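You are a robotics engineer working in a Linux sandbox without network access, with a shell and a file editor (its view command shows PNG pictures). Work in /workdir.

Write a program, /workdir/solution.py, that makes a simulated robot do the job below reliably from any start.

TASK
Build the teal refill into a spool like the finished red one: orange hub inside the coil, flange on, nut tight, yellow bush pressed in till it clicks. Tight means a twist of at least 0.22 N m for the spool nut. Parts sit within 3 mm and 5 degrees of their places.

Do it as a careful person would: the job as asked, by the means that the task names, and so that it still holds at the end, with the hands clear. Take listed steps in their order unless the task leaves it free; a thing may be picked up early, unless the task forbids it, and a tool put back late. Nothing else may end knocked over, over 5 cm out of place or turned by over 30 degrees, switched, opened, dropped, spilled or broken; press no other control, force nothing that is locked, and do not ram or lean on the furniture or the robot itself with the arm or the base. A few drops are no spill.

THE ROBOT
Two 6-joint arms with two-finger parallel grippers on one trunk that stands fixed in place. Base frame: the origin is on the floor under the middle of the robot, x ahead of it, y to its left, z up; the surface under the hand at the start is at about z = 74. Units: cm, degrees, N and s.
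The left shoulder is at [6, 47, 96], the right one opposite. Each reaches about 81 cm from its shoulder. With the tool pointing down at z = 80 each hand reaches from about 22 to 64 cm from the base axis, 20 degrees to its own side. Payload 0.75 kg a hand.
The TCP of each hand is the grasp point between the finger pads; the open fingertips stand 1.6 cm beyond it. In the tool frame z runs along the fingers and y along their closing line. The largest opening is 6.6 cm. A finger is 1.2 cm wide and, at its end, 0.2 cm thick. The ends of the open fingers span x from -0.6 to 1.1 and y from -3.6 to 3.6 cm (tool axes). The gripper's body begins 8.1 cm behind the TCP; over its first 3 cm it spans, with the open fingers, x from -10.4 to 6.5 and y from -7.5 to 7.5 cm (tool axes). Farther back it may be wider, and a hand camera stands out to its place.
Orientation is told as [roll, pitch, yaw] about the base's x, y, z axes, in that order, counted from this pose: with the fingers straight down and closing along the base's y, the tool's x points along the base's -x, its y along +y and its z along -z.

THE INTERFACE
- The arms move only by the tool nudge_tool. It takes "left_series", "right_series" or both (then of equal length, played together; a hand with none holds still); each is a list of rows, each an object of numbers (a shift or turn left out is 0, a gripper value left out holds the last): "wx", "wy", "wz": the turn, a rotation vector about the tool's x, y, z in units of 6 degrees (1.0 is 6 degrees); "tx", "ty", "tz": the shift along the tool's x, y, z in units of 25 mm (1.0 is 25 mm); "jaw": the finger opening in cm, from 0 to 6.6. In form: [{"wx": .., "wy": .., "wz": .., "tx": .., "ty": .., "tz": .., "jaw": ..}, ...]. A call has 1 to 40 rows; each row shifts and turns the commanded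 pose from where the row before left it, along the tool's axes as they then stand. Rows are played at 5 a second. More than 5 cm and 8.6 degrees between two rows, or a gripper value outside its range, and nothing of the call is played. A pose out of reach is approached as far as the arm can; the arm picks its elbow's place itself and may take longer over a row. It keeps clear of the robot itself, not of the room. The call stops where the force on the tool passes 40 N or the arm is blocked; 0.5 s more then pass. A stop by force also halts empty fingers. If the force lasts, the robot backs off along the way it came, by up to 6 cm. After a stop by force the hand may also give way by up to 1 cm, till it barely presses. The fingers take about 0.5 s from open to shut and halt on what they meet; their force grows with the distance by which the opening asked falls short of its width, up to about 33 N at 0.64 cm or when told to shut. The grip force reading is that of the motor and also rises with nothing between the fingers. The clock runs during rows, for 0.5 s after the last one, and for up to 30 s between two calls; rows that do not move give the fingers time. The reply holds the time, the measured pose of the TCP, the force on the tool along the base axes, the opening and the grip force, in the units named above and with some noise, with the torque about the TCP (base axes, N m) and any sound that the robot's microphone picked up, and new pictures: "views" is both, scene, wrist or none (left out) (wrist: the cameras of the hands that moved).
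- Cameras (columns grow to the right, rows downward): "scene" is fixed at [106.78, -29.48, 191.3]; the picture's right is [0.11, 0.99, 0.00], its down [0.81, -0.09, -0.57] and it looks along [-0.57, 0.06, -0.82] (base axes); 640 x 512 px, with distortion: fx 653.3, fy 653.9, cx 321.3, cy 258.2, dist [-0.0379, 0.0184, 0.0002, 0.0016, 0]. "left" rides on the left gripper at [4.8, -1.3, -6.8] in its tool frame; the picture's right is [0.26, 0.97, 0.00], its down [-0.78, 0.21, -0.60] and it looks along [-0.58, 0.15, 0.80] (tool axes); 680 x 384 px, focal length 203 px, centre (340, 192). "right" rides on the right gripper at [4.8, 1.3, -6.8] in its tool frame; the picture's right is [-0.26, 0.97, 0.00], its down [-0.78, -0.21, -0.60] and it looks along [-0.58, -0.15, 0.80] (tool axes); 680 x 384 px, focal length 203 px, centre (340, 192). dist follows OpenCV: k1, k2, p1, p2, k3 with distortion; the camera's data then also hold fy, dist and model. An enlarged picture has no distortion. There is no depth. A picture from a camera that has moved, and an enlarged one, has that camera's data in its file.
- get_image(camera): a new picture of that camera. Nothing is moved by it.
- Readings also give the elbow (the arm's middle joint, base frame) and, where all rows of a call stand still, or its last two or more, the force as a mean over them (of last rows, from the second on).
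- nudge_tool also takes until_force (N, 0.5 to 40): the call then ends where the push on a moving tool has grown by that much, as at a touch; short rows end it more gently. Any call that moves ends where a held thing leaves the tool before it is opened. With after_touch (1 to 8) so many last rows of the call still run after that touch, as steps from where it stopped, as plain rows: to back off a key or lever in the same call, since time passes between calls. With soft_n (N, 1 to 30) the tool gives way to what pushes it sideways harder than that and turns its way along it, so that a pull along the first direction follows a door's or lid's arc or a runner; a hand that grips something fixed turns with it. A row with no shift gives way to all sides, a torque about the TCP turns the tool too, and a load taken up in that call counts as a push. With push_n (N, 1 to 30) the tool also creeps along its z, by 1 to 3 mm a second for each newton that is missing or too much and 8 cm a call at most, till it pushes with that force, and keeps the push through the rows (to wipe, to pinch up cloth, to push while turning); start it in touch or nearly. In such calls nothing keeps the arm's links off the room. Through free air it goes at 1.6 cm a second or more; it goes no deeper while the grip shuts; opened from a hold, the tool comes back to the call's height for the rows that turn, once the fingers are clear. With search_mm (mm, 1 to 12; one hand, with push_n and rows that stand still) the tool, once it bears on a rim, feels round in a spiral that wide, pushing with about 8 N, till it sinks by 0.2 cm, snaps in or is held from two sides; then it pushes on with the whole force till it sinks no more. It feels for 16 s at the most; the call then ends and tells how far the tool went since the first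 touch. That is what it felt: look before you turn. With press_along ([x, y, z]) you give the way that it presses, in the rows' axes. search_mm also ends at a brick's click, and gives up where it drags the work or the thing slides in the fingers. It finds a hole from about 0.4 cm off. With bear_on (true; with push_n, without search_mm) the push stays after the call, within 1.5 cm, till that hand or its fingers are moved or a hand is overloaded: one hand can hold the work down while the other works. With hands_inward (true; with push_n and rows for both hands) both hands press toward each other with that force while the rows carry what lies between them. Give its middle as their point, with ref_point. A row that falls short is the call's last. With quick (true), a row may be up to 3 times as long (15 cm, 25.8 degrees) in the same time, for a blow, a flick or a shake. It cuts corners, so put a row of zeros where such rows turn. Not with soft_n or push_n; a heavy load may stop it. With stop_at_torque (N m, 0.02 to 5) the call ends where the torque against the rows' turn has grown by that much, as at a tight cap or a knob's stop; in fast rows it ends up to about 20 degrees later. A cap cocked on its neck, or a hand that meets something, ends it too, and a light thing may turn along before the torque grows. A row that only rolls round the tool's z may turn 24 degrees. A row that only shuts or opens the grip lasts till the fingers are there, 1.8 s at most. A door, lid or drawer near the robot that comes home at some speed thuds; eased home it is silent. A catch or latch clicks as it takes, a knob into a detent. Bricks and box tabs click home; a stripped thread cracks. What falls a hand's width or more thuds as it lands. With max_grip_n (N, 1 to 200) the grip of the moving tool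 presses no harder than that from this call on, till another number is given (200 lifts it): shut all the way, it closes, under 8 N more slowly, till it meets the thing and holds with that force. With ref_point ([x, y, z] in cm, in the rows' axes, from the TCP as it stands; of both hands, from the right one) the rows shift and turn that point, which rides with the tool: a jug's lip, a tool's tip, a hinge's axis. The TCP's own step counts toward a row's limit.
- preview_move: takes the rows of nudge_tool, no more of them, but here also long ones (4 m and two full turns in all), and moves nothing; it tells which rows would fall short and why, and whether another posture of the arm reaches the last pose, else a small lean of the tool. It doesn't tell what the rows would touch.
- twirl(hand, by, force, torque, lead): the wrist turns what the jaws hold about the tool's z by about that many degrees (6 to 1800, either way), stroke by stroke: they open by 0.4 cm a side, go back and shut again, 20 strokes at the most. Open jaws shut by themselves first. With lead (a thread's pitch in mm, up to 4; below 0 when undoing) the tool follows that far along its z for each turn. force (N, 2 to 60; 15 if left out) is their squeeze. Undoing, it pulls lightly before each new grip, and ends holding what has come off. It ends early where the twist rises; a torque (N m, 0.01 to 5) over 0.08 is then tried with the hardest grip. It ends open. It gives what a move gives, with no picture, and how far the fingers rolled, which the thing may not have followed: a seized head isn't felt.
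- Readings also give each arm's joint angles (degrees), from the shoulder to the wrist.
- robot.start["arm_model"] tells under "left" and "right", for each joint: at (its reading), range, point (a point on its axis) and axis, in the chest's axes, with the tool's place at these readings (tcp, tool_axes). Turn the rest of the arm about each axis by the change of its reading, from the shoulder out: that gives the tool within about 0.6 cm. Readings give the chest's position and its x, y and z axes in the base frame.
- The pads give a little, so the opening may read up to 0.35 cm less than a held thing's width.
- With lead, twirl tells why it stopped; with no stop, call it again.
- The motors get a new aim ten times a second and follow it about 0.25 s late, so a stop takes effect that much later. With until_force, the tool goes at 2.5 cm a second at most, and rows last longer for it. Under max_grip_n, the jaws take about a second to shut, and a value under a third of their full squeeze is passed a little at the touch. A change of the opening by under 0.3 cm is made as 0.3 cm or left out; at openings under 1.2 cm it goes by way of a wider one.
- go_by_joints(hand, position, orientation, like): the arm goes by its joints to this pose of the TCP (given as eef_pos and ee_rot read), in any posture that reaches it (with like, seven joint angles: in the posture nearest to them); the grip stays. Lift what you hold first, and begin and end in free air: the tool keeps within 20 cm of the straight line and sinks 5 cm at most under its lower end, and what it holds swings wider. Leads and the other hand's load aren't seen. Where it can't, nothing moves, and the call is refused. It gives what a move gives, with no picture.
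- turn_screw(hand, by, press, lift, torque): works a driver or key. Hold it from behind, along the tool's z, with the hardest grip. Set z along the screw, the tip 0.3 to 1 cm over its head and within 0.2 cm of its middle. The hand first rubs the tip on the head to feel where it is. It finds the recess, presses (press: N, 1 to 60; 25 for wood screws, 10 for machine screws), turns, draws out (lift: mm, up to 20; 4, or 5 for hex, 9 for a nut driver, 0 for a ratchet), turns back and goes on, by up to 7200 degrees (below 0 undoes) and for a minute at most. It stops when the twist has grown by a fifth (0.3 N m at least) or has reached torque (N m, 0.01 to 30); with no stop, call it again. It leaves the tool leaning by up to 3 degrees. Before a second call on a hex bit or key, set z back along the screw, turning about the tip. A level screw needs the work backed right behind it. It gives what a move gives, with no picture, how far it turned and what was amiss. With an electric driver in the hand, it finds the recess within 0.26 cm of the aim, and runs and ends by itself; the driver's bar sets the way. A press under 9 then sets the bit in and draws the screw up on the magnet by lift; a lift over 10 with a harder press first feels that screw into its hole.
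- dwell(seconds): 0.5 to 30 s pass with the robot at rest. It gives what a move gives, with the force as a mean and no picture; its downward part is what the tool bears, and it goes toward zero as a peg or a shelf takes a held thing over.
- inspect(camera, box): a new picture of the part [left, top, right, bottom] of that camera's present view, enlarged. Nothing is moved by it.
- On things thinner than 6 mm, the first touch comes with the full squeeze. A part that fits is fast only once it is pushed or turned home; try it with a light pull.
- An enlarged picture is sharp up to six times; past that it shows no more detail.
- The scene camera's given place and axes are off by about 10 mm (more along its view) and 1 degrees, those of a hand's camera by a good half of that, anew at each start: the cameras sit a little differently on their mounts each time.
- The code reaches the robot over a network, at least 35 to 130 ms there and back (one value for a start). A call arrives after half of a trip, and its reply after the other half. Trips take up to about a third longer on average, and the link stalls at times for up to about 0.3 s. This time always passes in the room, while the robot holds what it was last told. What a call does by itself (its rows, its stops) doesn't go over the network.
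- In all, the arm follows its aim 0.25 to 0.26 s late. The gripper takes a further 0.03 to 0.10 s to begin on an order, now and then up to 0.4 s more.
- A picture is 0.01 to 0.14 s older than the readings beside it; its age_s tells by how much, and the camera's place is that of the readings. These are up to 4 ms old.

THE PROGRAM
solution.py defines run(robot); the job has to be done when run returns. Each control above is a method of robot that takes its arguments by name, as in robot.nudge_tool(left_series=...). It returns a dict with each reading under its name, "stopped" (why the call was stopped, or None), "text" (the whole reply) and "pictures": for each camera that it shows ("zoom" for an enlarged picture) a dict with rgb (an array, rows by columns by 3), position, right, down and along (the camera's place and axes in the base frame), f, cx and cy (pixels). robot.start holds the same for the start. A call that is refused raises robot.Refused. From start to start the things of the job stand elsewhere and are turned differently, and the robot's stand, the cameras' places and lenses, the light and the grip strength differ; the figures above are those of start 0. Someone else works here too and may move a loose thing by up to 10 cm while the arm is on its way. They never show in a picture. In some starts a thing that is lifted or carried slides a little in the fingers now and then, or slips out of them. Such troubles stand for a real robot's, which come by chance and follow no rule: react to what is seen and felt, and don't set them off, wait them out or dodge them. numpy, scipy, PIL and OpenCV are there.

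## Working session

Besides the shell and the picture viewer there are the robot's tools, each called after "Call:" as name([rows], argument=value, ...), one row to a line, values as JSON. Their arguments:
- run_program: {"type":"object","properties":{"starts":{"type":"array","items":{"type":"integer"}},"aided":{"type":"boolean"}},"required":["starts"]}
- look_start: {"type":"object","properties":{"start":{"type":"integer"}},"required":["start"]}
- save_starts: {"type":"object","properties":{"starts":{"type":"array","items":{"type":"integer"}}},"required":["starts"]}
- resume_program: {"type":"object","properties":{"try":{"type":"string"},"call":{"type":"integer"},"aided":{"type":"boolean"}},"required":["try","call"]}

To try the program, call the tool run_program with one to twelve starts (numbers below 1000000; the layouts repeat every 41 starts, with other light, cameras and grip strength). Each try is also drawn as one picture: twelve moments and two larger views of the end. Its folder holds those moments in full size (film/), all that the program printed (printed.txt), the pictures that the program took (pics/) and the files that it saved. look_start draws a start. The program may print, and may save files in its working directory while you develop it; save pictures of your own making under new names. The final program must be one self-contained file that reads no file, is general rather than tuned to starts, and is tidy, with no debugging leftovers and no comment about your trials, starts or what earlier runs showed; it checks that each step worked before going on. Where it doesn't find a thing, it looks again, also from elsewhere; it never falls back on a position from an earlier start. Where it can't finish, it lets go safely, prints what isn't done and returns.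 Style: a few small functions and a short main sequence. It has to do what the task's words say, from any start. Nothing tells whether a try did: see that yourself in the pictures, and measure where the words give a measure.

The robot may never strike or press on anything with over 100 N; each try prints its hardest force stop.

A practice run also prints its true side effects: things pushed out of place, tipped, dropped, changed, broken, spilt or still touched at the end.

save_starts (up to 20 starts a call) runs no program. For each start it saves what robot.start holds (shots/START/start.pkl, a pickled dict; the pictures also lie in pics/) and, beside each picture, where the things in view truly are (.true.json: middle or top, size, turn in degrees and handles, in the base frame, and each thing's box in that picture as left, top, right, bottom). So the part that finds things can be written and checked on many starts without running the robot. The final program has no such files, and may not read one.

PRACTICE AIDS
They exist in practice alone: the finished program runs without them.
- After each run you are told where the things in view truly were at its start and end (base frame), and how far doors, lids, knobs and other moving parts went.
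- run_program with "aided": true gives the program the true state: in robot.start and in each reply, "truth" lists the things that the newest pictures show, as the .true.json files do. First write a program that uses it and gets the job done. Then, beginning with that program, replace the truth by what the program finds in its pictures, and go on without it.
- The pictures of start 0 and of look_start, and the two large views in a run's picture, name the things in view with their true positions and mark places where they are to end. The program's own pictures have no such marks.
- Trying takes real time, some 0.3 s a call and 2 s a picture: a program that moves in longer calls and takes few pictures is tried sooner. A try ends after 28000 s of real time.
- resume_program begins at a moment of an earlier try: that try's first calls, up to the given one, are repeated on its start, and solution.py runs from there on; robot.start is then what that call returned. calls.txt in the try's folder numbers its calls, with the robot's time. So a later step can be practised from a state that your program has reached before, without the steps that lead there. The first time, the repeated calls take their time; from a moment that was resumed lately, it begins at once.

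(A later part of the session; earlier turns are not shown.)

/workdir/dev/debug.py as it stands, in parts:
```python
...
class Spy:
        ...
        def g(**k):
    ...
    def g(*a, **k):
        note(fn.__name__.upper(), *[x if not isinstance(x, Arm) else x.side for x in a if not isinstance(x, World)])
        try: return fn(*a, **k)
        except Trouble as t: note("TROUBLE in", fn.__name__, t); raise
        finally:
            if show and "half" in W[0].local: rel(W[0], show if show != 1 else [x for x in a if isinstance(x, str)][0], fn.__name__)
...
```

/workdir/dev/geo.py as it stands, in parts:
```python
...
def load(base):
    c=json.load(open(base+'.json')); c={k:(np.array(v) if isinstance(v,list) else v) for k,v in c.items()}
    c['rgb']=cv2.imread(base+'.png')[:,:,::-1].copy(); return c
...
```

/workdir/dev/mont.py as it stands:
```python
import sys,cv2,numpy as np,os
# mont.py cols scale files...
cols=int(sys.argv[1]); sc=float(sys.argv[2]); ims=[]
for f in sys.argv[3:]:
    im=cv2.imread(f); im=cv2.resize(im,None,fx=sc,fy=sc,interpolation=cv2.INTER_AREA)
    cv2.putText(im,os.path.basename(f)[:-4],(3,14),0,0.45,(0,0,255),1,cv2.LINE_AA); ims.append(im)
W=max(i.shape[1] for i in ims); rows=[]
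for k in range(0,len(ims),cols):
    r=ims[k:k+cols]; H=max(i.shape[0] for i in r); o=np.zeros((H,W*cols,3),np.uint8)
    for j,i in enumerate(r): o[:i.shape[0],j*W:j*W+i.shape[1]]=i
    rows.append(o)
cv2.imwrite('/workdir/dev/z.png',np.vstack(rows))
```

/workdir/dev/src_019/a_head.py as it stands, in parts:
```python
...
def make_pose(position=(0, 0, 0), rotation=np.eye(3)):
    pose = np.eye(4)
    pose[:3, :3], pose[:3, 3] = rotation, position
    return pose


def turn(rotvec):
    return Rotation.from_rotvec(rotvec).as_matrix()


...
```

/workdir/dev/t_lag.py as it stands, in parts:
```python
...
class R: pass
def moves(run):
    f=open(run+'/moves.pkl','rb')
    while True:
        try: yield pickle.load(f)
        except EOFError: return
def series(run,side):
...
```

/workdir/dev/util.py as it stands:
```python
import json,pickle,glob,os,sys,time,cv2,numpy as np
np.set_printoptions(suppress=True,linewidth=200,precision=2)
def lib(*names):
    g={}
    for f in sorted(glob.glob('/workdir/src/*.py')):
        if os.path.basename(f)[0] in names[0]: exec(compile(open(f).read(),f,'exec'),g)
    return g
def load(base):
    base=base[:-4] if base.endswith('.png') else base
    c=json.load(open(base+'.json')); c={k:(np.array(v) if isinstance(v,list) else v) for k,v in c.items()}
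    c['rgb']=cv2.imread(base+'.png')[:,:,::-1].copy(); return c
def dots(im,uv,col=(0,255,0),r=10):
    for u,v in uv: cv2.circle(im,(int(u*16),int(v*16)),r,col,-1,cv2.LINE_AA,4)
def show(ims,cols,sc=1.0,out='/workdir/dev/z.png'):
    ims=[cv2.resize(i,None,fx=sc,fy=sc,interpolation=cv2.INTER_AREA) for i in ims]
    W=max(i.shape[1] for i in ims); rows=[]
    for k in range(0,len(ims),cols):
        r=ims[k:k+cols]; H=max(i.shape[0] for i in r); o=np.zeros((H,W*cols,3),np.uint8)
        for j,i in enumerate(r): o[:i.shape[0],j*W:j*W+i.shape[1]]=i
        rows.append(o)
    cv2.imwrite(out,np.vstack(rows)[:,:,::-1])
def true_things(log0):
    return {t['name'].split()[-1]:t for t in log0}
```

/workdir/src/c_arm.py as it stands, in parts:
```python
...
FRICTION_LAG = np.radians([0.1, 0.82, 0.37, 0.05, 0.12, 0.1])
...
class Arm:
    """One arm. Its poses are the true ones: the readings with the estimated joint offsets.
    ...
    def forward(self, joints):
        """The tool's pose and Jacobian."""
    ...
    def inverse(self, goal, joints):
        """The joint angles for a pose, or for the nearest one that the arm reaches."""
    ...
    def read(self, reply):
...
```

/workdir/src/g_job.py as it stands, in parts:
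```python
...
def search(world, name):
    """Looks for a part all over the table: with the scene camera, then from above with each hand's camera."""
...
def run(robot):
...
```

View /workdir/runs/021_start0/film.png

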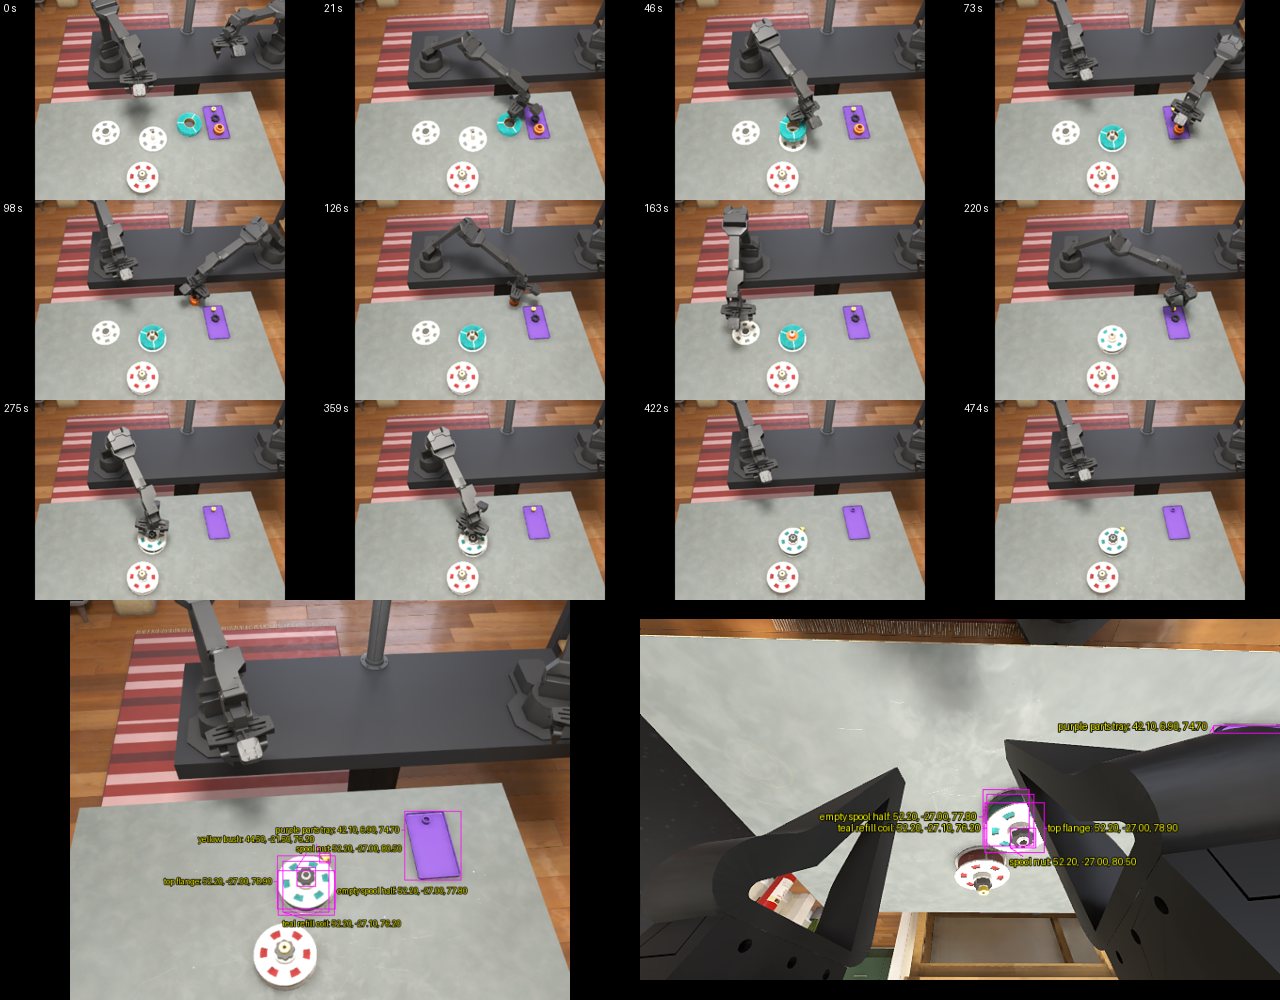

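```bash
cd /workdir && cat > dev/st.py <<'EOF'
import sys,re,glob,numpy as np
for pat in sys.argv[1:]:
    N=[];E=[];E0=[]
    for d in sorted(glob.glob(pat)):
        for l in open(d+'/log.txt'):
            m=re.search(r'settle (\d): \[(.*?)\] -> \[(.*?)\]',l)
            if m: N.append(int(m[1])); E0.append([float(x) for x in m[2].split()]); E.append([float(x) for x in m[3].split()])
    N,E,E0=map(np.array,(N,E,E0)); h=np.hypot(E[:,0],E[:,1]); h0=np.hypot(E0[:,0],E0[:,1])
    print(pat,len(N),'steps',np.bincount(N),'xy0 50/90',np.percentile(h0,[50,90]).round(2),'z0',np.percentile(abs(E0[:,2]),[50,90]).round(2),'xy 50/90/97',np.percentile(h,[50,90,97]).round(2),'z',np.percentile(abs(E[:,2]),[50,90,97]).round(2))
EOF
python3 dev/st.py 'runs/019_*' 'runs/021_*'; grep -E "TROUBLE|SEARCH|PICK|STOCK|MOVE_TO" runs/021_start4/log.txt | sed -n '14,40p' | cut -c1-120; for d in runs/021_*; do echo $d $(grep -o "lag \[.*\]" $d/log.txt | awk 'NR%4==0' | tr -d 'lag' | tr '\n' ' '); done
```

```text
runs/019_* 233 steps [68 61 17 18 10 59] xy0 50/90 [0.13 0.29] z0 [0.15 0.45] xy 50/90/97 [0.07 0.16 0.21] z [0.08 0.2  0.3 ]
runs/021_* 185 steps [18 63 37 24  5 38] xy0 50/90 [0.19 0.41] z0 [0.45 1.13] xy 50/90/97 [0.08 0.16 0.23] z [0.07 0.2  0.25]
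[96] MOVE_TO_SPOT left hub [38.25 -1.75 74.  ]
[96] PICK left hub (np.float64(0.0), 16, 0)
[127] PICK right hub (np.float64(0.0), 0, 0)
[151] TROUBLE in lower the right hand was stopped: stopped in row 4 (right hand): the held thing left the tool; the comm
[151] TROUBLE in put_on the right hand was stopped: stopped in row 4 (right hand): the held thing left the tool; the com
[151] TAKE_STOCK hub
[159] PICK right hub (np.float64(0.0), 0, 0)
[162] TROUBLE in pick the hub is not where it was
[162] TROUBLE in put_on the hub is not where it was
[162] TAKE_STOCK hub
[173] SEARCH hub
[175] SEARCH coil
[177] PICK right hub (np.float64(0.0), 16, 0)
[220] PICK right flange (np.float64(0.0), 0, 0)
[234] TROUBLE in pick the right hand was stopped: stopped in row 6 (right hand): the held thing left the tool; the comma
[234] TROUBLE in put_on the right hand was stopped: stopped in row 6 (right hand): the held thing left the tool; the com
[234] TAKE_STOCK flange
[238] SEARCH flange
[240] SEARCH coil
[242] PICK right flange (np.float64(0.0), 0, 0)
[292] MOVE_TO_SPOT left nut [37.75 -1.75 74.  ]
[292] PICK left nut (np.float64(18.241519812503597), 4, 0)
[326] PICK right nut (np.float64(-9.447765097516204), 0, 0)
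[433] MOVE_TO_SPOT left bush [36.5 -1.5 74. ]
[433] PICK left bush (np.float64(0.0), 0, 0)
[462] PICK right bush (np.float64(0.0), 0, 0)
runs/021_start0 [0.82 0.37] [0.75 0.39] [0.76 0.36] [0.75 0.18] [0.75 0.18]
runs/021_start10 [0.87 0.37] [0.64 0.24] [0.91 0.23] [0.85 0.18] [0.76 0.29] [0.89 0.39] [0.9 0.37] [0.79 0.18] [0.95 0.36]
runs/021_start4 [0.94 0.27] [0.87 0.41] [0.78 0.18] [0.86 0.23] [0.87 0.41] [0.75 0.46] [0.85 0.23] [0.85 0.18] [0.87 0.44]
runs/021_start7 [0.42 0.37] [0.99 0.22] [0.69 0.25] [0.77 0.23] [0.69 0.25] [0.86 0.18] [0.82 0.24] [0.73 0.18] [0.85 0.4 ]
runs/021_start8 [0.52 0.37] [0.65 0.33] [0.41 0.43] [0.75 0.29] [0.94 0.41] [0.94 0.41] [0.88 0.42]
runs/021_start9 [0.45 0.37] [0.65 0.5 ] [0.72 0.29] [0.84 0.32] [0.84 0.26] [0.83 0.27]
```

```bash
cd /workdir && cat dev/t_lag.py; grep -E "settle 5" runs/021_*/log.txt | cut -c1-140 | head -40
```

```text
import sys; sys.path.insert(0,'/workdir/dev')
from util import *
globals().update(lib('abc'))
class R: pass
def moves(run):
    f=open(run+'/moves.pkl','rb')
    while True:
        try: yield pickle.load(f)
        except EOFError: return
def series(run,side):
    s=int(run.split('start')[-1]); r=R(); r.start=pickle.load(open(f'shots/{s%41}/start.pkl','rb')); a=Arm(r,side)
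    C=None; out=[]
    for n,fn,sd,k,o in moves(run):
        if sd!=side: continue
        if fn!='nudge_tool' or o['stopped']: break
        a.read(o); q=a.joints
        if C is None: C=a.forward(q)[0]; qp=q; qcp=q; continue
        for r_ in k[side+'_series']:
            C=C@make_pose([2.5*r_.get(x,0) for x in('tx','ty','tz')],turn(np.radians([6*r_.get(x,0) for x in('wx','wy','wz')])))
        qc=a.inverse(C,q); Wr=np.r_[np.array(o[side+'_ft_force'])/100,o[side+'_ft_torque']]
        out.append(np.r_[n,np.degrees(np.r_[qc-qcp,q-qp]),a.forward(q)[1].T@Wr]); qp=q;qcp=qc
    return np.array(out)
if __name__=='__main__':
    D=series(sys.argv[1],'right')
    for d in D:
        if int(sys.argv[2])<=d[0]<=int(sys.argv[3]): print('%3d'%d[0],' | '.join('%6.2f %6.2f %5.2f'%(d[1+j],d[7+j],d[13+j]) for j in range(6)))
runs/021_start0/log.txt:[29]    settle 5: [-0.32 -0.41 -1.04] -> [-0.06 -0.04  0.06] [ 0.   0.1 -0.1] lag [0.6  0.37]
runs/021_start0/log.txt:[220]    settle 5: [-0.14 -0.23 -0.37] -> [-0.05  0.13  0.05] [ 0.1 -0.4  0.1] lag [0.75 0.18]
runs/021_start0/log.txt:[287]    settle 5: [ 0.03 -0.07 -0.12] -> [-0.21 -0.32 -0.14] [-1.5  0.6 -0.2] lag [0.75 0.41]
runs/021_start10/log.txt:[58]    settle 5: [-0.21 -0.15 -0.19] -> [-0.1  -0.05 -0.11] [-0.  -0.3 -0.2] lag [0.87 0.37]
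runs/021_start10/log.txt:[145]    settle 5: [-0.31 -0.27 -0.88] -> [0.05 0.05 0.18] [ 0.2 -0.5 -0. ] lag [0.91 0.23]
runs/021_start10/log.txt:[179]    settle 5: [-0.37 -0.02 -0.87] -> [-0.24 -0.08  0.01] [ 0.3  0.2 -0.1] lag [0.8  0.18]
runs/021_start10/log.txt:[247]    settle 5: [-0.2  -0.07 -0.91] -> [-0.22 -0.06 -0.02] [ 0.4 -0.2  0.1] lag [0.86 0.27]
runs/021_start10/log.txt:[355]    settle 5: [-0.27  0.   -0.32] -> [-0.09 -0.11  0.03] [ 0.2  0.2 -0.2] lag [0.9  0.37]
runs/021_start10/log.txt:[401]    settle 5: [0.1  0.21 0.53] -> [-0.14  0.01 -0.03] [ 0.4 -0.5  0. ] lag [0.9  0.37]
runs/021_start10/log.txt:[460]    settle 5: [-0.03  0.42  1.3 ] -> [ 0.02  0.02 -0.06] [0.2 0.4 0.1] lag [0.9  0.37]
runs/021_start10/log.txt:[483]    settle 5: [-0.16 -0.07 -0.76] -> [0.02 0.04 0.15] [-0. -1.  0.] lag [1.   0.48]
runs/021_start4/log.txt:[60]    settle 5: [ 0.27 -0.05  0.04] -> [0.03 0.04 0.01] [ 0.5 -0.3  0.1] lag [0.94 0.36]
runs/021_start4/log.txt:[67]    settle 5: [-0.06  0.22  0.17] -> [-0.04 -0.14 -0.07] [ 0.4  0.  -0.4] lag [0.94 0.27]
runs/021_start4/log.txt:[85]    settle 5: [-0.23 -0.02 -0.92] -> [-0.07 -0.03 -0.08] [ 0.4 -0.3  0.5] lag [0.94 0.28]
runs/021_start4/log.txt:[255]    settle 5: [-0.    0.2   0.21] -> [-0.09  0.01  0.01] [ 0.2 -0.7 -0.1] lag [0.86 0.29]
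runs/021_start4/log.txt:[275]    settle 5: [-0.24 -0.02 -0.72] -> [0.04 0.08 0.25] [ 0.3 -0.7  0. ] lag [0.83 0.39]
runs/021_start4/log.txt:[305]    settle 5: [ 0.27 -0.09  0.31] -> [-0.09 -0.02  0.14] [-0.1 -0.5  0.3] lag [0.87 0.41]
runs/021_start4/log.txt:[531]    settle 5: [ 0.04 -0.17 -0.62] -> [0.04 0.06 0.13] [-0.2  0.7 -0.5] lag [0.82 0.44]
runs/021_start7/log.txt:[108]    settle 5: [-0.04 -0.18 -0.52] -> [ 0.05 -0.03  0.18] [ 0.5 -1.   3.4] lag [1.05 0.34]
runs/021_start7/log.txt:[182]    settle 5: [-0.14 -0.13 -0.85] -> [-0.02 -0.14  0.06] [ 0.9 -0.2 -2.5] lag [0.77 0.29]
runs/021_start7/log.txt:[222]    settle 5: [-0.47 -0.03 -0.75] -> [ 0.01 -0.08  0.25] [ 0.7 -0.3 -0.1] lag [0.86 0.43]
runs/021_start7/log.txt:[281]    settle 5: [-0.19 -0.28 -0.37] -> [-0.    0.14  0.36] [ 0.5 -0.3 -0.2] lag [0.86 0.18]
runs/021_start7/log.txt:[301]    settle 5: [-0.04  0.05 -0.65] -> [ 0.05 -0.05  0.17] [ 0.4 -0.5 -0.2] lag [0.86 0.18]
runs/021_start7/log.txt:[327]    settle 5: [ 0.02 -0.11 -0.55] -> [-0.04 -0.03 -0.13] [ 0.6 -0.7  0.1] lag [0.82 0.18]
runs/021_start7/log.txt:[341]    settle 5: [-0.18  0.01  0.08] -> [-0.13 -0.11 -0.22] [-0.3  0.5 -0.2] lag [0.82 0.24]
runs/021_start7/log.txt:[409]    settle 5: [-0.22  0.1  -0.  ] -> [ 0.06 -0.03  0.09] [-0.  -0.3 -0.4] lag [0.73 0.18]
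runs/021_start7/log.txt:[466]    settle 5: [-0.17  0.06 -0.69] -> [ 0.03 -0.04  0.16] [ 0.6 -0.2 -0.5] lag [0.78 0.24]
runs/021_start8/log.txt:[60]    settle 5: [ 0.17 -0.06  1.31] -> [-0.08  0.06 -0.35] [ 0.2  0.5 -0.4] lag [0.52 0.37]
runs/021_start8/log.txt:[67]    settle 5: [-0.05  0.01 -0.44] -> [ 0.04 -0.03  0.19] [-0.2 -0.3 -0.5] lag [0.63 0.21]
runs/021_start8/log.txt:[120]    settle 5: [0.12 0.24 0.16] -> [ 0.07 -0.03 -0.12] [ 0.2  0.5 -0.1] lag [0.41 0.4 ]
runs/021_start8/log.txt:[173]    settle 5: [-0.11 -0.05 -0.72] -> [-0.08 -0.01  0.1 ] [ 0.3 -0.5  1. ] lag [0.66 0.29]
runs/021_start8/log.txt:[284]    settle 5: [-0.05 -0.11  0.28] -> [0.08 0.08 0.21] [ 0.6 -1.4  0.3] lag [0.94 0.41]
runs/021_start9/log.txt:[113]    settle 5: [ 0.09  0.25 -0.46] -> [-0.16  0.02  0.09] [0.5 0.5 0. ] lag [0.7  0.46]
runs/021_start9/log.txt:[156]    settle 5: [ 0.04 -0.09 -0.76] -> [0.   0.09 0.03] [ 0.3 -0.7  0.4] lag [0.72 0.29]
runs/021_start9/log.txt:[180]    settle 5: [ 0.06 -0.16 -0.07] -> [-0.06  0.03  0.1 ] [ 0.6 -0.4 -0.6] lag [0.72 0.44]
runs/021_start9/log.txt:[200]    settle 5: [ 0.1   0.1  -0.64] -> [-0.04 -0.01  0.24] [ 0.2 -0.4  0.9] lag [0.84 0.33]
runs/021_start9/log.txt:[249]    settle 5: [0.16 0.06 0.17] -> [ 0.17  0.15 -0.06] [ 0.1 -0.6  0.1] lag [0.84 0.28]
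runs/021_start9/log.txt:[263]    settle 5: [0.13 0.06 0.2 ] -> [-0.11 -0.03  0.03] [ 0.4 -0.3  0.1] lag [0.84 0.26]
```

```bash
cd /workdir && python3 dev/t_lag.py runs/021_start9 230 265; python3 dev/t_lag.py runs/021_start9 100 114
```

```text
232  -0.14  -0.06 -0.04 |   0.99   0.39  0.38 |  -1.46  -1.09  3.56 |  -0.22  -0.40  0.20 |   1.23   1.16  2.10 |  -6.15  -5.97  0.11
233   0.21   0.04 -0.26 |   0.01   0.08  0.80 |  -0.52  -0.26  2.92 |  -0.00   0.00  0.08 |   0.70   0.40  1.51 |  -0.00   0.03  0.07
234   0.06   0.13 -0.11 |   0.00   0.05  0.40 |  -0.16  -0.44  3.31 |  -0.00  -0.09  0.12 |   0.00   0.21  1.92 |   0.00   0.17  0.05
235   0.00   0.00  0.10 |  -0.00  -0.02  0.07 |   0.00   0.03  2.06 |   0.00   0.04 -0.05 |   0.51   0.30  1.20 |  -0.00  -0.43 -0.06
236  -0.00  -0.05  0.18 |   0.00   0.10  0.44 |  -0.00  -0.15  2.95 |   0.00   0.05 -0.06 |  -0.00   0.36  1.73 |  -0.00  -0.09  0.00
237  -0.09  -0.16 -0.11 |  -0.89  -0.48 -6.39 |   1.58   1.47 -2.06 |   0.02   0.14 -0.30 |  -0.69  -2.33  0.93 | 318.94 318.32 -0.13
238  -0.00   0.02  0.22 |   0.00   0.04 -2.70 |   0.00  -0.04 -2.28 |   0.00  -0.01  0.05 |  -0.00   0.42 -0.46 |  -0.00   0.21 -0.01
239   0.02  -0.00 -0.36 |  -0.47   0.15 -0.00 |  -0.28  -0.07  0.44 |   0.01   0.04 -0.17 |   0.75   0.97  0.08 |  -0.01   0.36  0.01
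240   0.00   0.05 -0.22 |  -0.01  -0.03 -0.53 |   0.01   0.13 -2.19 |  -0.04  -0.16  0.03 |   0.00  -0.19 -1.09 | -312.85 -312.47  0.10
244  -0.17  -0.00 -0.37 |  -1.02  -0.02  1.86 |  -0.08  -0.01 -1.10 |   0.50   0.13 -0.27 |  -1.13  -0.54 -1.34 |  -0.52  -0.56 -0.06
245  -0.00  -0.02  0.24 |  -0.08  -0.13  2.73 |  -0.66  -0.29  0.97 |  -0.00   0.16 -0.02 |   0.01  -0.12 -0.33 |   0.43   0.09 -0.06
246  -0.05  -0.00  0.45 |  -0.00  -0.05  1.92 |   0.00   0.05 -0.75 |   0.00   0.04  0.04 |   0.47  -0.13 -1.23 |  -0.00   0.08 -0.10
247  -0.06   0.01  0.13 |  -0.00  -0.03  1.86 |   0.00  -0.03 -0.98 |   0.00  -0.03  0.04 |   0.35   0.20 -1.50 |  -0.00   0.13 -0.02
248  -0.06  -0.22 -0.12 |  -0.03  -0.09  0.88 |   0.86   0.34 -2.27 |   0.00   0.21  0.06 |  -0.01   0.22 -2.15 |  -0.00  -0.04  0.05
249   0.21  -0.03  0.22 |   0.00   0.00  1.69 |  -0.00  -0.05 -0.64 |  -0.00   0.05  0.11 |  -0.64   0.13 -1.04 |  -0.46  -0.36  0.04
250   0.00   0.04 -0.47 |  -0.00  -0.07 -1.34 |   0.00   0.12 -4.13 |   0.00   0.01 -0.19 |  -0.00  -0.42 -2.15 |   0.00  -0.25  0.01
251   0.04  -0.06 -0.16 |  -0.55  -0.21 -6.65 |   0.97   1.47 -2.51 |   0.03  -0.15 -0.23 |  -0.42  -3.40  1.01 | 313.54 313.08 -0.09
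252  -0.00   0.02 -0.49 |  -0.00   0.02 -1.25 |   0.00  -0.02 -0.77 |   0.00  -0.07 -0.50 |   0.00   0.19 -0.44 |  -0.00   0.05 -0.05
253   0.01   0.15 -0.23 |  -0.48  -0.02  0.59 |  -0.27   0.03  1.00 |   0.01   0.00 -0.04 |   0.75   1.14  0.22 |  -0.01   0.62  0.01
254   0.00   0.03 -0.14 |  -0.01  -0.02  0.88 |   0.01  -0.02  1.64 |  -0.04   0.33 -0.15 |   0.00   0.07  0.60 | -313.23 -313.45 -0.06
258  -0.13   0.02 -0.25 |   1.74   0.98  0.36 |  -2.30  -1.83  3.11 |  -0.46  -0.67  0.08 |   1.78   1.69  1.85 |  -6.30  -5.84  0.04
259   0.00  -0.01 -0.10 |   0.02   0.21  0.31 |  -0.27  -0.67  3.45 |   0.00  -0.04  0.14 |   0.00   0.38  2.08 |  -0.00   0.01  0.03
260  -0.00   0.00  0.08 |  -0.01   0.04 -0.08 |   0.12  -0.07  2.21 |  -0.00   0.00  0.21 |  -0.00   0.03  1.51 |   0.00  -0.00  0.08
261  -0.00  -0.04 -0.04 |  -0.01   0.01 -1.53 |   0.16   0.02 -1.58 |  -0.00   0.10  0.07 |  -0.00  -0.08 -0.29 |   0.00  -0.10  0.06
262  -0.00   0.01  0.22 |  -0.01  -0.00 -1.94 |   0.17   0.35 -2.45 |  -0.00  -0.06  0.17 |  -0.00  -0.21 -0.74 |   0.00   0.05  0.03
263   0.00   0.02 -0.44 |   0.08   0.07  1.39 |  -1.17  -0.61  3.38 |   0.00  -0.04  0.01 |   0.98   0.67  1.61 |  -0.00   0.03  0.10
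264   0.00  -0.06 -0.25 |   0.00   0.03  1.68 |  -0.00  -0.09  3.97 |  -0.00   0.20 -0.26 |   0.00   0.20  1.94 |   0.00  -0.38 -0.02
265   0.09   0.03  0.27 |  -0.92  -0.30 -6.63 |   1.60   1.18 -3.17 |   0.02  -0.30 -0.41 |  -0.68  -2.82  0.48 | 319.52 317.15 -0.40
103   7.50   7.33 -0.03 |   4.62   4.84  0.81 |  -5.54  -5.85  3.87 |  -2.02  -2.13  0.15 |   2.47   2.74  2.23 |   1.89   2.17  0.04
105   0.30   0.17 -0.82 |   0.63   0.65 -2.00 |   2.15   1.32 -1.34 |  -0.23  -0.35 -0.46 |  -2.45  -1.87  0.16 |   0.32   0.25 -0.02
109   0.23   0.43 -0.49 |   0.57   0.41 -1.42 |  -0.01   0.37 -0.84 |  -0.01  -0.12 -0.33 |  -0.75  -1.18  0.14 |   0.00   0.01 -0.03
110  -0.12   0.01  0.03 |  -0.00   0.10 -1.02 |  -0.00  -0.03  0.30 |   0.00  -0.00 -0.13 |   0.00   0.04  0.69 |  -0.00   0.01 -0.06
111  -0.13   0.01 -0.09 |  -0.00   0.00 -0.97 |  -0.00   0.04  0.26 |   0.00  -0.00 -0.18 |   0.00  -0.04  0.62 |  -0.00   0.01 -0.04
112  -0.13  -0.12 -0.05 |  -0.00   0.03 -0.14 |  -0.00   0.02  1.54 |   0.00  -0.01 -0.18 |   0.00   0.05  0.95 |  -0.00  -0.12 -0.10
113   0.00  -0.18 -0.37 |  -0.01   0.03  0.02 |  -0.59  -0.18  0.09 |   0.00   0.12 -0.06 |  -0.00  -0.24  0.28 |  -0.00  -0.02  0.02
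114  -0.01   0.02 -0.15 |   1.43   1.28 -1.90 |   1.80   1.17 -1.17 |  -0.02  -0.04 -0.15 |  -2.78  -2.35  0.21 |   0.03  -0.01 -0.03
```

```bash
cd /workdir && cat > dev/slides.py <<'EOF'
import sys,re,glob,numpy as np
for d in sorted(sum([glob.glob(p) for p in sys.argv[1:]],[])):
    gaps={}
    for l in open(d+'/calls.log'):
        m=re.match(r'\[(\d+)\].* gap ([\d.]+) gf ([-\d.]+)',l)
        if m: gaps[int(m[1])]=(float(m[2]),float(m[3]))
    out=[];cur=None
    for l in open(d+'/log.txt'):
        m=re.match(r'\[(\d+)\] PICK \w+ (\w+)',l)
        if m: cur=m[2]; out.append('\n   '+cur+':')
        m=re.match(r'\[(\d+)\]\s+fit\d+ wrist (\w+) sh([\d.]+).* d\[(.*?)\] tilt',l)
        if m and m[2]==cur:
            n=int(m[1]); g=gaps[max(k for k in gaps if k<=n)]; v=np.array([float(x) for x in m[4].split()])
            if g[1]>20 and np.linalg.norm(v)>0.25 and float(m[3])>0.5: out.append('[%d]%s'%(n,np.round(v,2).tolist()))
        if 'left the tool' in l and '!!' in l: out.append('OUT'+l.split()[0])
    s=' '.join(out); print(d,' |'.join(x.strip() for x in s.split('\n') if '[' in x))
EOF
python3 dev/slides.py 'runs/018_*' 'runs/019_*' 'runs/021_*' | cut -c1-700
```

```text
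runs/018_start0 coil: [29][-0.15, 0.22, 0.02] OUT[30] |hub: [103][0.05, -0.1, 0.34] |hub: [140][-0.15, 0.0, -0.5] [144][-0.05, -0.02, -0.67]
runs/018_start1 coil: [30][0.28, 0.1, 0.06] OUT[31] |hub: [98][0.0, -0.0, -0.38]
runs/018_start2 coil: [26][0.01, 0.23, 0.16] |hub: [88][-0.06, 0.17, -1.0] [89][-0.06, 0.17, -1.0] |flange: [166][-0.07, -0.0, -0.61] [192][-0.09, -0.03, -0.26] |nut: [218][0.09, -0.28, 0.41]
runs/018_start7 coil: [66][-0.2, 0.3, 0.19] |coil: [95][-0.2, -0.26, 0.02]
runs/019_start0 hub: [113][0.02, 0.0, -0.76] [130][-0.33, -0.18, 0.02]
runs/019_start2 hub: [123][0.39, -0.28, 0.21] [127][-0.07, 0.1, -0.39] [129][-0.12, 0.17, -0.74] |nut: [256][0.16, -0.04, 0.22] |bush: [382][0.14, 0.02, 0.21]
runs/019_start4 coil: [29][-0.07, 0.25, 0.2] |hub: [71][0.22, -0.03, 0.29] |nut: [177][0.33, -0.09, 0.16] |bush: [312][0.11, -0.19, 0.21]
runs/019_start5 coil: OUT[41]
runs/019_start6 hub: [64][-0.19, 0.07, 0.26] |hub: [98][0.02, -0.0, -0.46] [100][-0.05, -0.01, -0.6] [116][-0.75, -0.17, 0.2] [118][-0.22, -0.1, 0.4] |flange: [151][-0.17, 0.0, 0.24]
runs/019_start7 coil: [60][0.11, -0.19, 0.22]
runs/021_start0 bush: OUT[293]
runs/021_start10 hub: [163][-0.45, -0.09, 0.08] [167][-0.72, -0.19, 0.18] |flange: [249][-0.25, -0.12, 0.06]
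runs/021_start4 coil: OUT[27] |hub: [110][0.12, -0.06, 0.28] |hub: [144][-0.03, 0.02, -0.52] [150][-0.01, 0.01, -0.31] OUT[151] |flange: OUT[234] |nut: [308][0.18, -0.15, 0.23] |bush: [445][0.19, -0.03, 0.25]
runs/021_start7 hub: [133][0.19, -0.04, 0.31]
runs/021_start8 hub: [70][0.13, -0.12, 0.18] |hub: [122][-0.29, -0.21, 0.03]
runs/021_start9 coil: [31][0.01, 0.21, 0.14] [34][-0.08, 0.03, -0.3]
```

```bash
cd /workdir && python3 dev/mont.py 3 0.62 runs/021_start0/fit107.jpg runs/021_start0/fit108.jpg runs/021_start0/fit109.jpg runs/021_start4/fit046.jpg runs/021_start4/fit047.jpg runs/021_start4/fit051.jpg
```

```text
(no output)
```

View /workdir/dev/z.png

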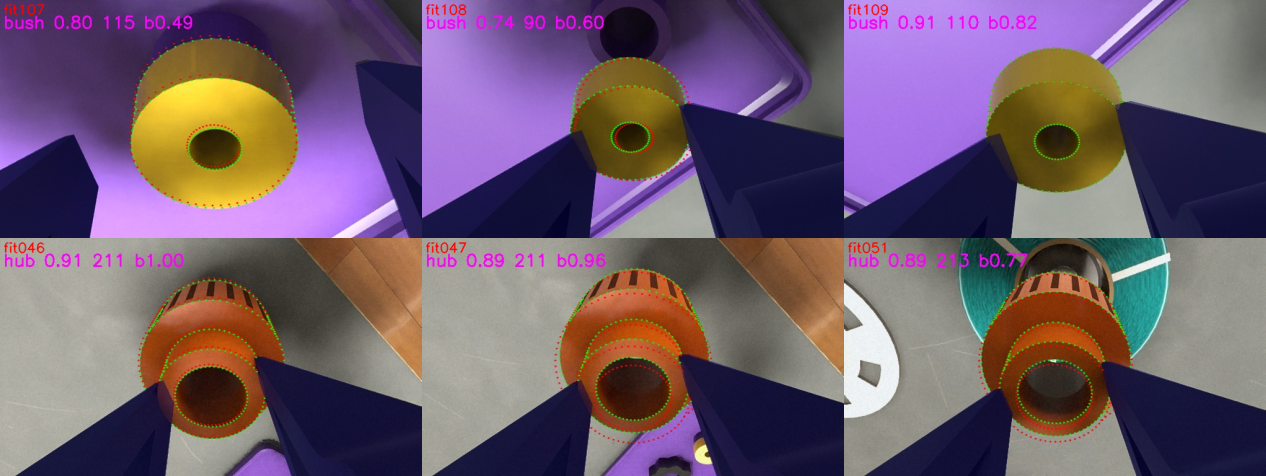

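```bash
cd /workdir
grep -E "REL (sink|feel)|settle|SINK|push_n.: 5" runs/021_start10/log.txt | sed -n '9,32p' | cut -c1-175 | sed 's/np.float64//g; s/yaw.*//'; grep -E "^\[(11[4-9]|12[0-6])\]" runs/021_start8/log.txt | cut -c1-330 | sed 's/yaw.*//'
```

```text
[93]    settle 2: [ 0.04 -0.    1.38] -> [ 0.1   0.01 -0.08] [-0.   0.1  0.1] lag [0.53 0.37]
[97]    settle 2: [ 0.18  0.03 -0.07] -> [-0.1  -0.02  0.03] [ 0.2 -0.3 -0.2] lag [0.64 0.24]
[107]    settle 1: [-0.03 -0.24 -0.65] -> [ 0.06 -0.   -0.09] [ 0.3  0.2 -0.7] lag [0.76 0.24]
[123]    settle 0: [-0.07  0.09 -0.17] -> [-0.07  0.09 -0.17] [ 0.4  0.4 -0.3] lag [0.93 0.37]
[125]    settle 0: [ 0.   -0.04 -0.02] -> [ 0.   -0.04 -0.02] [-0.3 -0.2  0.1] lag [0.93 0.37]
[145]    settle 5: [-0.31 -0.27 -0.88] -> [0.05 0.05 0.18] [ 0.2 -0.5 -0. ] lag [0.91 0.23]
[145] SINK right hub 6.4 0.35
[147]   REL sink hub [0.09 0.05 6.51] [-0.02 -0.26] | T [0.1 0.1 6.4] tilt 0 
[147] SINK right hub 1.05 0.8
[149]   REL sink hub [0.83 0.28 4.11] [-0.48 -1.97] | T [0.  0.  3.9] tilt 2 
[151]   !! nudge_tool {'push_n': 5, 'search_mm': 4, 'press_along': [0.040358087051656534, -0.0009716817570520468, 0.999184808053092]}  ['the right tool went since the first to
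[154]   REL feel_for_fit hub [0.03 0.03 4.01] [-0.17 -2.66] | T [0.  0.1 3.9] tilt 3 
[161]    settle 2: [-0.51 -0.28 -0.73] -> [ 0.01  0.05 -0.09] [-0.3  0.3 -0. ] lag [0.86 0.23]
[161] SINK right hub 6.4 0.35
[163]   REL sink hub [ 0.12 -0.09  7.74] [-0.13  4.74] | T [0.6 0.  7.5] tilt 6 
[165]   !! nudge_tool {'push_n': 5, 'search_mm': 4, 'press_along': [0.04219191087873195, -0.02283632838451801, 0.9988485094158752]} stopped in row 3 (right hand): it sank and 
[169]   REL feel_for_fit hub [-0.23 -0.09  7.  ] [-2.16 14.91] | T [0.6 0.1 6.7] tilt 16 
[179]    settle 5: [-0.37 -0.02 -0.87] -> [-0.24 -0.08  0.01] [ 0.3  0.2 -0.1] lag [0.8  0.18]
[179] SINK right hub 6.4 0.35
[181]   REL sink hub [0.85 0.24 7.78] [-0.21 -0.68] | T [1.  0.3 7.6] tilt 1 
[183]   !! nudge_tool {'push_n': 5, 'search_mm': 4, 'press_along': [0.33263467404162556, 0.021304881291106786, 0.9428150803091732]}  ['the right tool went since the first touc
[186]   REL feel_for_fit hub [ 1.39 -0.    7.66] [-0.05 -0.15] | T [1.5 0.1 7.6] tilt 1 
[195]    settle 4: [ 0.55  0.52 -0.05] -> [0.02 0.02 0.09] [-0.   0.3 -0. ] lag [0.85 0.18]
[195] SINK right hub 6.4 0.35
[114]    fit041 wrist coil sh0.90 n113 b0.96 reach0.5 d[-0.03  0.03 -0.04] tilt[-0.42  0.45]
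[115]    fit042 wrist half sh0.92 n33 b1.00 reach0.4 d[0.09 0.01 0.22] tilt[0.07 0.56]
[120]    settle 5: [0.12 0.24 0.16] -> [ 0.07 -0.03 -0.12] [ 0.2  0.5 -0.1] lag [0.41 0.4 ]
[120] SINK right hub 6.4 0.35
[122]    fit043 wrist hub sh0.61 n138 b0.50 reach0.9 d[-0.29 -0.21  0.03] tilt[-1.98  1.85]
[122]   REL sink hub [0.2  0.21 7.57] [-1.99  1.79] | T [0.3 0.3 7.5] tilt 5 
[122] FEEL_FOR_FIT right hub 6.4
[124]   !! nudge_tool {'push_n': 5, 'search_mm': 4, 'press_along': [0.04865375232339438, 0.0020472887352142475, 0.9988136067323514]} stopped in row 3 (right hand): it sank and bears again, or is held from two sides; the commanded pose is now t ['the right tool went since the first touch: [-0.16, -0.14, -0.8]']
[125]    fit044 wrist hub sh0.30 n68 b0.39 reach0.9 d[-0.23 -0.16  0.2 ] tilt[-2.23  0.05]
[126]    fit045 wrist hub sh0.40 n91 b0.43 reach3.0 d[-0.29 -0.21 -0.07] tilt[-4.65  5.  ]
[126] TROUBLE in feel_for_fit the hub is not seen in the fingers
[126]   REL feel_for_fit hub [0.57 0.36 6.58] [-1.24  0.23] | T [0.4 0.3 6.6] tilt 14 
[126] TROUBLE in lower the hub is not seen in the fingers
[126]   REL lower hub [0.57 0.36 6.58] [-1.24  0.23] | T [0.4 0.3 6.6] tilt 14 
[126] TROUBLE in put_on the hub is not seen in the fingers
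[126] TAKE_STOCK hub
```

```bash
cd /workdir && cat > dev/t_lag3.py <<'EOF'
import sys,glob; sys.path.insert(0,'/workdir/dev')
from t_lag import *
import os
def series2(run,side):
    """rows: n, dt, commanded joint change, joint change, joints, flag (1 = plain move)"""
    s=int(run.split('start')[-1]); r=R(); r.start=pickle.load(open(f'shots/{s%41}/start.pkl','rb')); a=Arm(r,side)
    out=[]; qp=None; tp=0; lead=np.zeros(6)
    for n,fn,sd,k,o in moves(run):
        if sd!=side: continue
        a.read(o); q=a.joints
        plain=fn=='nudge_tool' and not o['stopped'] and 'push_n' not in k
        if qp is None or not plain: lead=np.zeros(6); dc=np.zeros(6)
        else:
            C=a.forward(qp+lead)[0]
            for r_ in k[side+'_series']:
                C=C@make_pose([2.5*r_.get(x,0) for x in('tx','ty','tz')],turn(np.radians([6*r_.get(x,0) for x in('wx','wy','wz')])))
            dc=a.inverse(C,q)-(qp+lead); lead=np.clip(lead+dc-(q-qp),-FRICTION_LAG,FRICTION_LAG)
        if qp is not None: out.append(np.r_[n,o['clock']-tp,np.degrees(dc),np.degrees(q-qp),np.degrees(q),plain and 'until_force' not in k, norm((a.forward(q)[0][:3,3]-a.shoulder)[:2]),a.forward(q)[0][2,3],len(k.get(side+'_series',[]))])
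        qp=q; tp=o['clock']
    return np.array(out)
if __name__=='__main__':
    S={(d,side):series2(d,side) for d in sorted(glob.glob('runs/019_*')+glob.glob('runs/021_*')) for side in ('left','right')}
    pickle.dump(S,open('dev/series.pkl','wb'))
EOF
python3 dev/t_lag3.py && cat > dev/t_lag4.py <<'EOF'
import pickle,numpy as np
np.set_printoptions(suppress=True,precision=2,linewidth=200)
S=pickle.load(open('dev/series.pkl','rb'))
for j in (1,2):
    print('joint',j); allv=[]
    for key,D in S.items():
        v=[]; anchor=0; acc=0
        for d in D:
            c,q,plain=d[2+j],d[8+j],d[20]
            if not plain: anchor=0; continue
            acc+=c-q
            if abs(q)>0.2 and np.sign(q)==np.sign(c):
                if anchor and np.abs(d[2:5]).max()<12: v.append((anchor,np.sign(q),acc*np.sign(q),abs(q),d[21],d[23]))
                anchor=np.sign(q); acc=0
        v=np.array(v).reshape(-1,6); rev=v[v[:,0]!=v[:,1]]; allv.append(v)
        if len(rev)>4: print('  ',key[0][5:],key[1][0],'half deadband %.2f'%np.median(rev[:,2]/2),np.sort(rev[:,2]/2)[::max(1,len(rev)//8)])
    v=np.vstack(allv)
    for a in(-1,1):
        for b in(-1,1):
            for lo,hi in((0.2,0.6),(0.6,1.5),(1.5,4),(4,12)):
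                w=v[(v[:,0]==a)&(v[:,1]==b)&(v[:,3]>lo)&(v[:,3]<=hi)]
                if len(w)>3: print('  prev',a,'now',b,'size',lo,hi,'n',len(w),'loss pct',np.percentile(w[:,2],[10,25,50,75,90]),'slope vs R %.3f'%np.polyfit(w[:,4],w[:,2],1)[0])
EOF
python3 dev/t_lag4.py
```

```text
joint 1
   019_start0 r half deadband 0.77 [0.07 0.64 0.69 0.75 0.77 0.8  0.95 1.01]
   019_start2 l half deadband 0.91 [0.63 0.75 0.88 0.9  0.91 0.95 0.98 1.05 1.07]
   019_start2 r half deadband 0.87 [-0.01  0.03  0.13  0.69  0.81  0.83  0.85  0.87  0.87  0.89  0.9   0.9   0.91  1.04  1.09]
   019_start4 l half deadband 0.79 [-0.33 -0.26 -0.11  0.59  0.79  0.85  0.85  0.89  0.92]
   019_start4 r half deadband 0.86 [0.26 0.43 0.61 0.75 0.82 0.82 0.86 0.86 0.86 0.88 0.91 0.93 0.94 1.18]
   019_start5 r half deadband 0.68 [0.13 0.57 0.64 0.67 0.69 0.82 1.01 1.2 ]
   019_start6 l half deadband 0.67 [-0.28 -0.28  0.06  0.54  0.57  0.61  0.73  0.75  0.8   1.03  1.04  1.45]
   019_start6 r half deadband 0.64 [-0.31  0.22  0.53  0.58  0.64  0.64  0.7   0.76  0.89  1.2 ]
   019_start7 l half deadband 0.82 [-0.25 -0.07  0.07  0.76  0.8   0.85  0.97  0.97  1.02  1.03]
   019_start7 r half deadband 0.85 [-0.11  0.72  0.78  0.8   0.86  0.91  0.95  1.07]
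   021_start0 l half deadband 0.85 [0.77 0.8  0.85 0.96 1.12]
   021_start0 r half deadband 0.84 [-0.1   0.61  0.7   0.7   0.78  0.8   0.88  0.92  0.98  1.    1.06  1.07]
   021_start10 l half deadband 0.82 [0.63 0.76 0.77 0.81 0.82 0.85 0.93 0.94 1.21]
   021_start10 r half deadband 0.87 [-0.05  0.63  0.76  0.8   0.85  0.87  0.9   0.93  1.01  1.11  1.19]
   021_start4 l half deadband 0.91 [0.69 0.71 0.81 0.85 0.91 0.91 0.95 0.95 1.9 ]
   021_start4 r half deadband 0.87 [0.08 0.68 0.72 0.8  0.89 0.95 1.02 1.08]
   021_start7 l half deadband 0.87 [-0.2   0.6   0.76  0.76  0.82  0.82  0.87  0.87  0.88  0.9   0.9   0.93  1.08  1.12]
   021_start7 r half deadband 0.93 [0.76 0.8  0.84 0.9  0.93 0.95 0.98 1.05 1.14]
   021_start8 l half deadband 0.80 [0.66 0.78 0.8  0.87 0.88]
   021_start8 r half deadband 0.91 [-0.08  0.6   0.73  0.75  0.88  0.91  0.94  1.01  1.07  1.1 ]
   021_start9 l half deadband 0.89 [0.79 0.88 0.89 0.95 1.16]
   021_start9 r half deadband 0.83 [-0.13  0.57  0.7   0.78  0.83  0.86  0.93  0.95  0.99]
  prev -1 now -1 size 0.2 0.6 n 121 loss pct [-0.51 -0.44 -0.37 -0.08  0.07] slope vs R 0.010
  prev -1 now -1 size 0.6 1.5 n 51 loss pct [-0.25 -0.09  0.02  0.1   0.24] slope vs R 0.029
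  prev -1 now -1 size 1.5 4 n 122 loss pct [-0.34 -0.22 -0.08  0.06  0.21] slope vs R -0.003
  prev -1 now -1 size 4 12 n 133 loss pct [-0.47 -0.27 -0.09  0.1   0.28] slope vs R -0.005
  prev -1 now 1 size 0.2 0.6 n 14 loss pct [1.32 1.43 1.57 1.67 1.82] slope vs R 0.048
  prev -1 now 1 size 0.6 1.5 n 13 loss pct [1.13 1.54 1.76 1.86 2.1 ] slope vs R 0.050
  prev -1 now 1 size 1.5 4 n 50 loss pct [1.32 1.51 1.66 1.88 1.97] slope vs R 0.028
  prev -1 now 1 size 4 12 n 59 loss pct [-0.04  0.37  1.22  1.58  1.77] slope vs R 0.008
  prev 1 now -1 size 0.2 0.6 n 42 loss pct [-0.5   1.05  1.47  1.71  1.91] slope vs R -0.016
  prev 1 now -1 size 0.6 1.5 n 28 loss pct [1.45 1.79 1.9  2.33 2.55] slope vs R 0.028
  prev 1 now -1 size 1.5 4 n 112 loss pct [1.52 1.64 1.81 2.02 2.19] slope vs R 0.013
  prev 1 now -1 size 4 12 n 9 loss pct [1.4  1.52 1.73 1.95 2.29] slope vs R 0.034
  prev 1 now 1 size 0.2 0.6 n 108 loss pct [-0.25 -0.16 -0.03  0.07  0.2 ] slope vs R -0.001
  prev 1 now 1 size 0.6 1.5 n 86 loss pct [-0.33 -0.16 -0.01  0.07  0.22] slope vs R 0.003
  prev 1 now 1 size 1.5 4 n 159 loss pct [-0.33 -0.15 -0.03  0.11  0.22] slope vs R -0.002
  prev 1 now 1 size 4 12 n 76 loss pct [-0.39 -0.24 -0.08  0.09  0.2 ] slope vs R -0.012
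joint 2
   019_start0 l half deadband 0.31 [0.2  0.21 0.31 0.42 0.5 ]
   019_start0 r half deadband 0.30 [-0.07  0.15  0.22  0.24  0.29  0.36  0.4   0.5   0.67]
   019_start2 l half deadband 0.28 [-0.1   0.03  0.11  0.13  0.17  0.24  0.25  0.31  0.33  0.38  0.4   0.5   0.61  0.85]
   019_start2 r half deadband 0.34 [0.06 0.12 0.24 0.3  0.34 0.41 0.49 0.54 0.66]
   019_start4 l half deadband 0.44 [0.16 0.19 0.24 0.3  0.36 0.39 0.41 0.46 0.48 0.48 0.48 0.49 0.64 0.76]
   019_start4 r half deadband 0.43 [0.08 0.19 0.34 0.36 0.44 0.58 0.63 0.67]
   019_start5 r half deadband 0.33 [-0.31  0.08  0.19  0.25  0.3   0.37  0.41  0.46  0.53  0.61]
   019_start6 l half deadband 0.36 [0.16 0.16 0.21 0.26 0.47 0.55 0.61 1.24]
   019_start6 r half deadband 0.29 [-0.79 -0.1   0.15  0.24  0.29  0.34  0.4   0.5 ]
   019_start7 l half deadband 0.35 [-0.13  0.05  0.17  0.21  0.38  0.43  0.45  0.91]
   019_start7 r half deadband 0.30 [-0.15  0.15  0.19  0.25  0.3   0.36  0.45  0.52  0.84]
   021_start0 r half deadband 0.33 [-0.24 -0.02  0.2   0.23  0.33  0.38  0.39  0.52  0.65]
   021_start10 l half deadband -0.02 [-0.17 -0.07 -0.03 -0.03 -0.02  0.    0.33  0.42  0.55]
   021_start10 r half deadband 0.29 [-0.04  0.08  0.14  0.21  0.27  0.33  0.41  0.57  0.7 ]
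   021_start4 l half deadband 0.50 [-0.32 -0.16 -0.02  0.04  0.18  0.5   0.5   0.51  0.64  0.66  1.07]
   021_start4 r half deadband 0.45 [-0.15  0.17  0.2   0.32  0.41  0.46  0.48  0.54  0.64  0.68]
   021_start7 l half deadband 0.33 [-0.3  -0.19  0.04  0.21  0.32  0.37  0.45  0.45  0.77]
   021_start7 r half deadband 0.28 [-0.48  0.05  0.14  0.19  0.28  0.34  0.47  0.65]
   021_start8 l half deadband 0.19 [-0.07 -0.06  0.19  0.44  0.48]
   021_start8 r half deadband 0.40 [-0.07  0.21  0.23  0.31  0.39  0.41  0.43  0.48  0.51  0.64]
   021_start9 r half deadband 0.23 [-0.14  0.15  0.18  0.22  0.24  0.34  0.41  0.58]
  prev -1 now -1 size 0.2 0.6 n 61 loss pct [-0.36 -0.28 -0.08  0.11  0.25] slope vs R -0.002
  prev -1 now -1 size 0.6 1.5 n 58 loss pct [-0.49 -0.3  -0.09  0.15  0.5 ] slope vs R 0.019
  prev -1 now -1 size 1.5 4 n 156 loss pct [-0.22 -0.03  0.2   0.42  0.68] slope vs R 0.014
  prev -1 now -1 size 4 12 n 67 loss pct [-0.41 -0.21  0.09  0.41  0.81] slope vs R 0.026
  prev -1 now 1 size 0.2 0.6 n 62 loss pct [0.29 0.47 0.61 0.83 0.97] slope vs R -0.011
  prev -1 now 1 size 0.6 1.5 n 59 loss pct [-0.02  0.38  0.75  1.08  1.26] slope vs R -0.018
  prev -1 now 1 size 1.5 4 n 104 loss pct [0.41 0.55 0.84 1.05 1.32] slope vs R -0.005
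  prev -1 now 1 size 4 12 n 56 loss pct [0.32 0.48 0.83 1.11 1.35] slope vs R -0.010
  prev 1 now -1 size 0.2 0.6 n 100 loss pct [0.28 0.45 0.64 0.92 1.12] slope vs R -0.001
  prev 1 now -1 size 0.6 1.5 n 98 loss pct [-0.06  0.11  0.42  0.7   0.92] slope vs R -0.011
  prev 1 now -1 size 1.5 4 n 32 loss pct [-0.62 -0.23  0.3   1.04  1.33] slope vs R -0.102
  prev 1 now -1 size 4 12 n 48 loss pct [-0.12  0.12  0.4   0.82  1.  ] slope vs R -0.007
  prev 1 now 1 size 0.2 0.6 n 246 loss pct [-0.41 -0.34 -0.24  0.02  0.35] slope vs R 0.010
  prev 1 now 1 size 0.6 1.5 n 132 loss pct [-0.68 -0.42 -0.12  0.11  0.37] slope vs R 0.006
  prev 1 now 1 size 1.5 4 n 51 loss pct [-0.58 -0.41  0.07  0.31  0.67] slope vs R -0.026
  prev 1 now 1 size 4 12 n 20 loss pct [-0.3  -0.02  0.17  0.44  0.91] slope vs R 0.045
```

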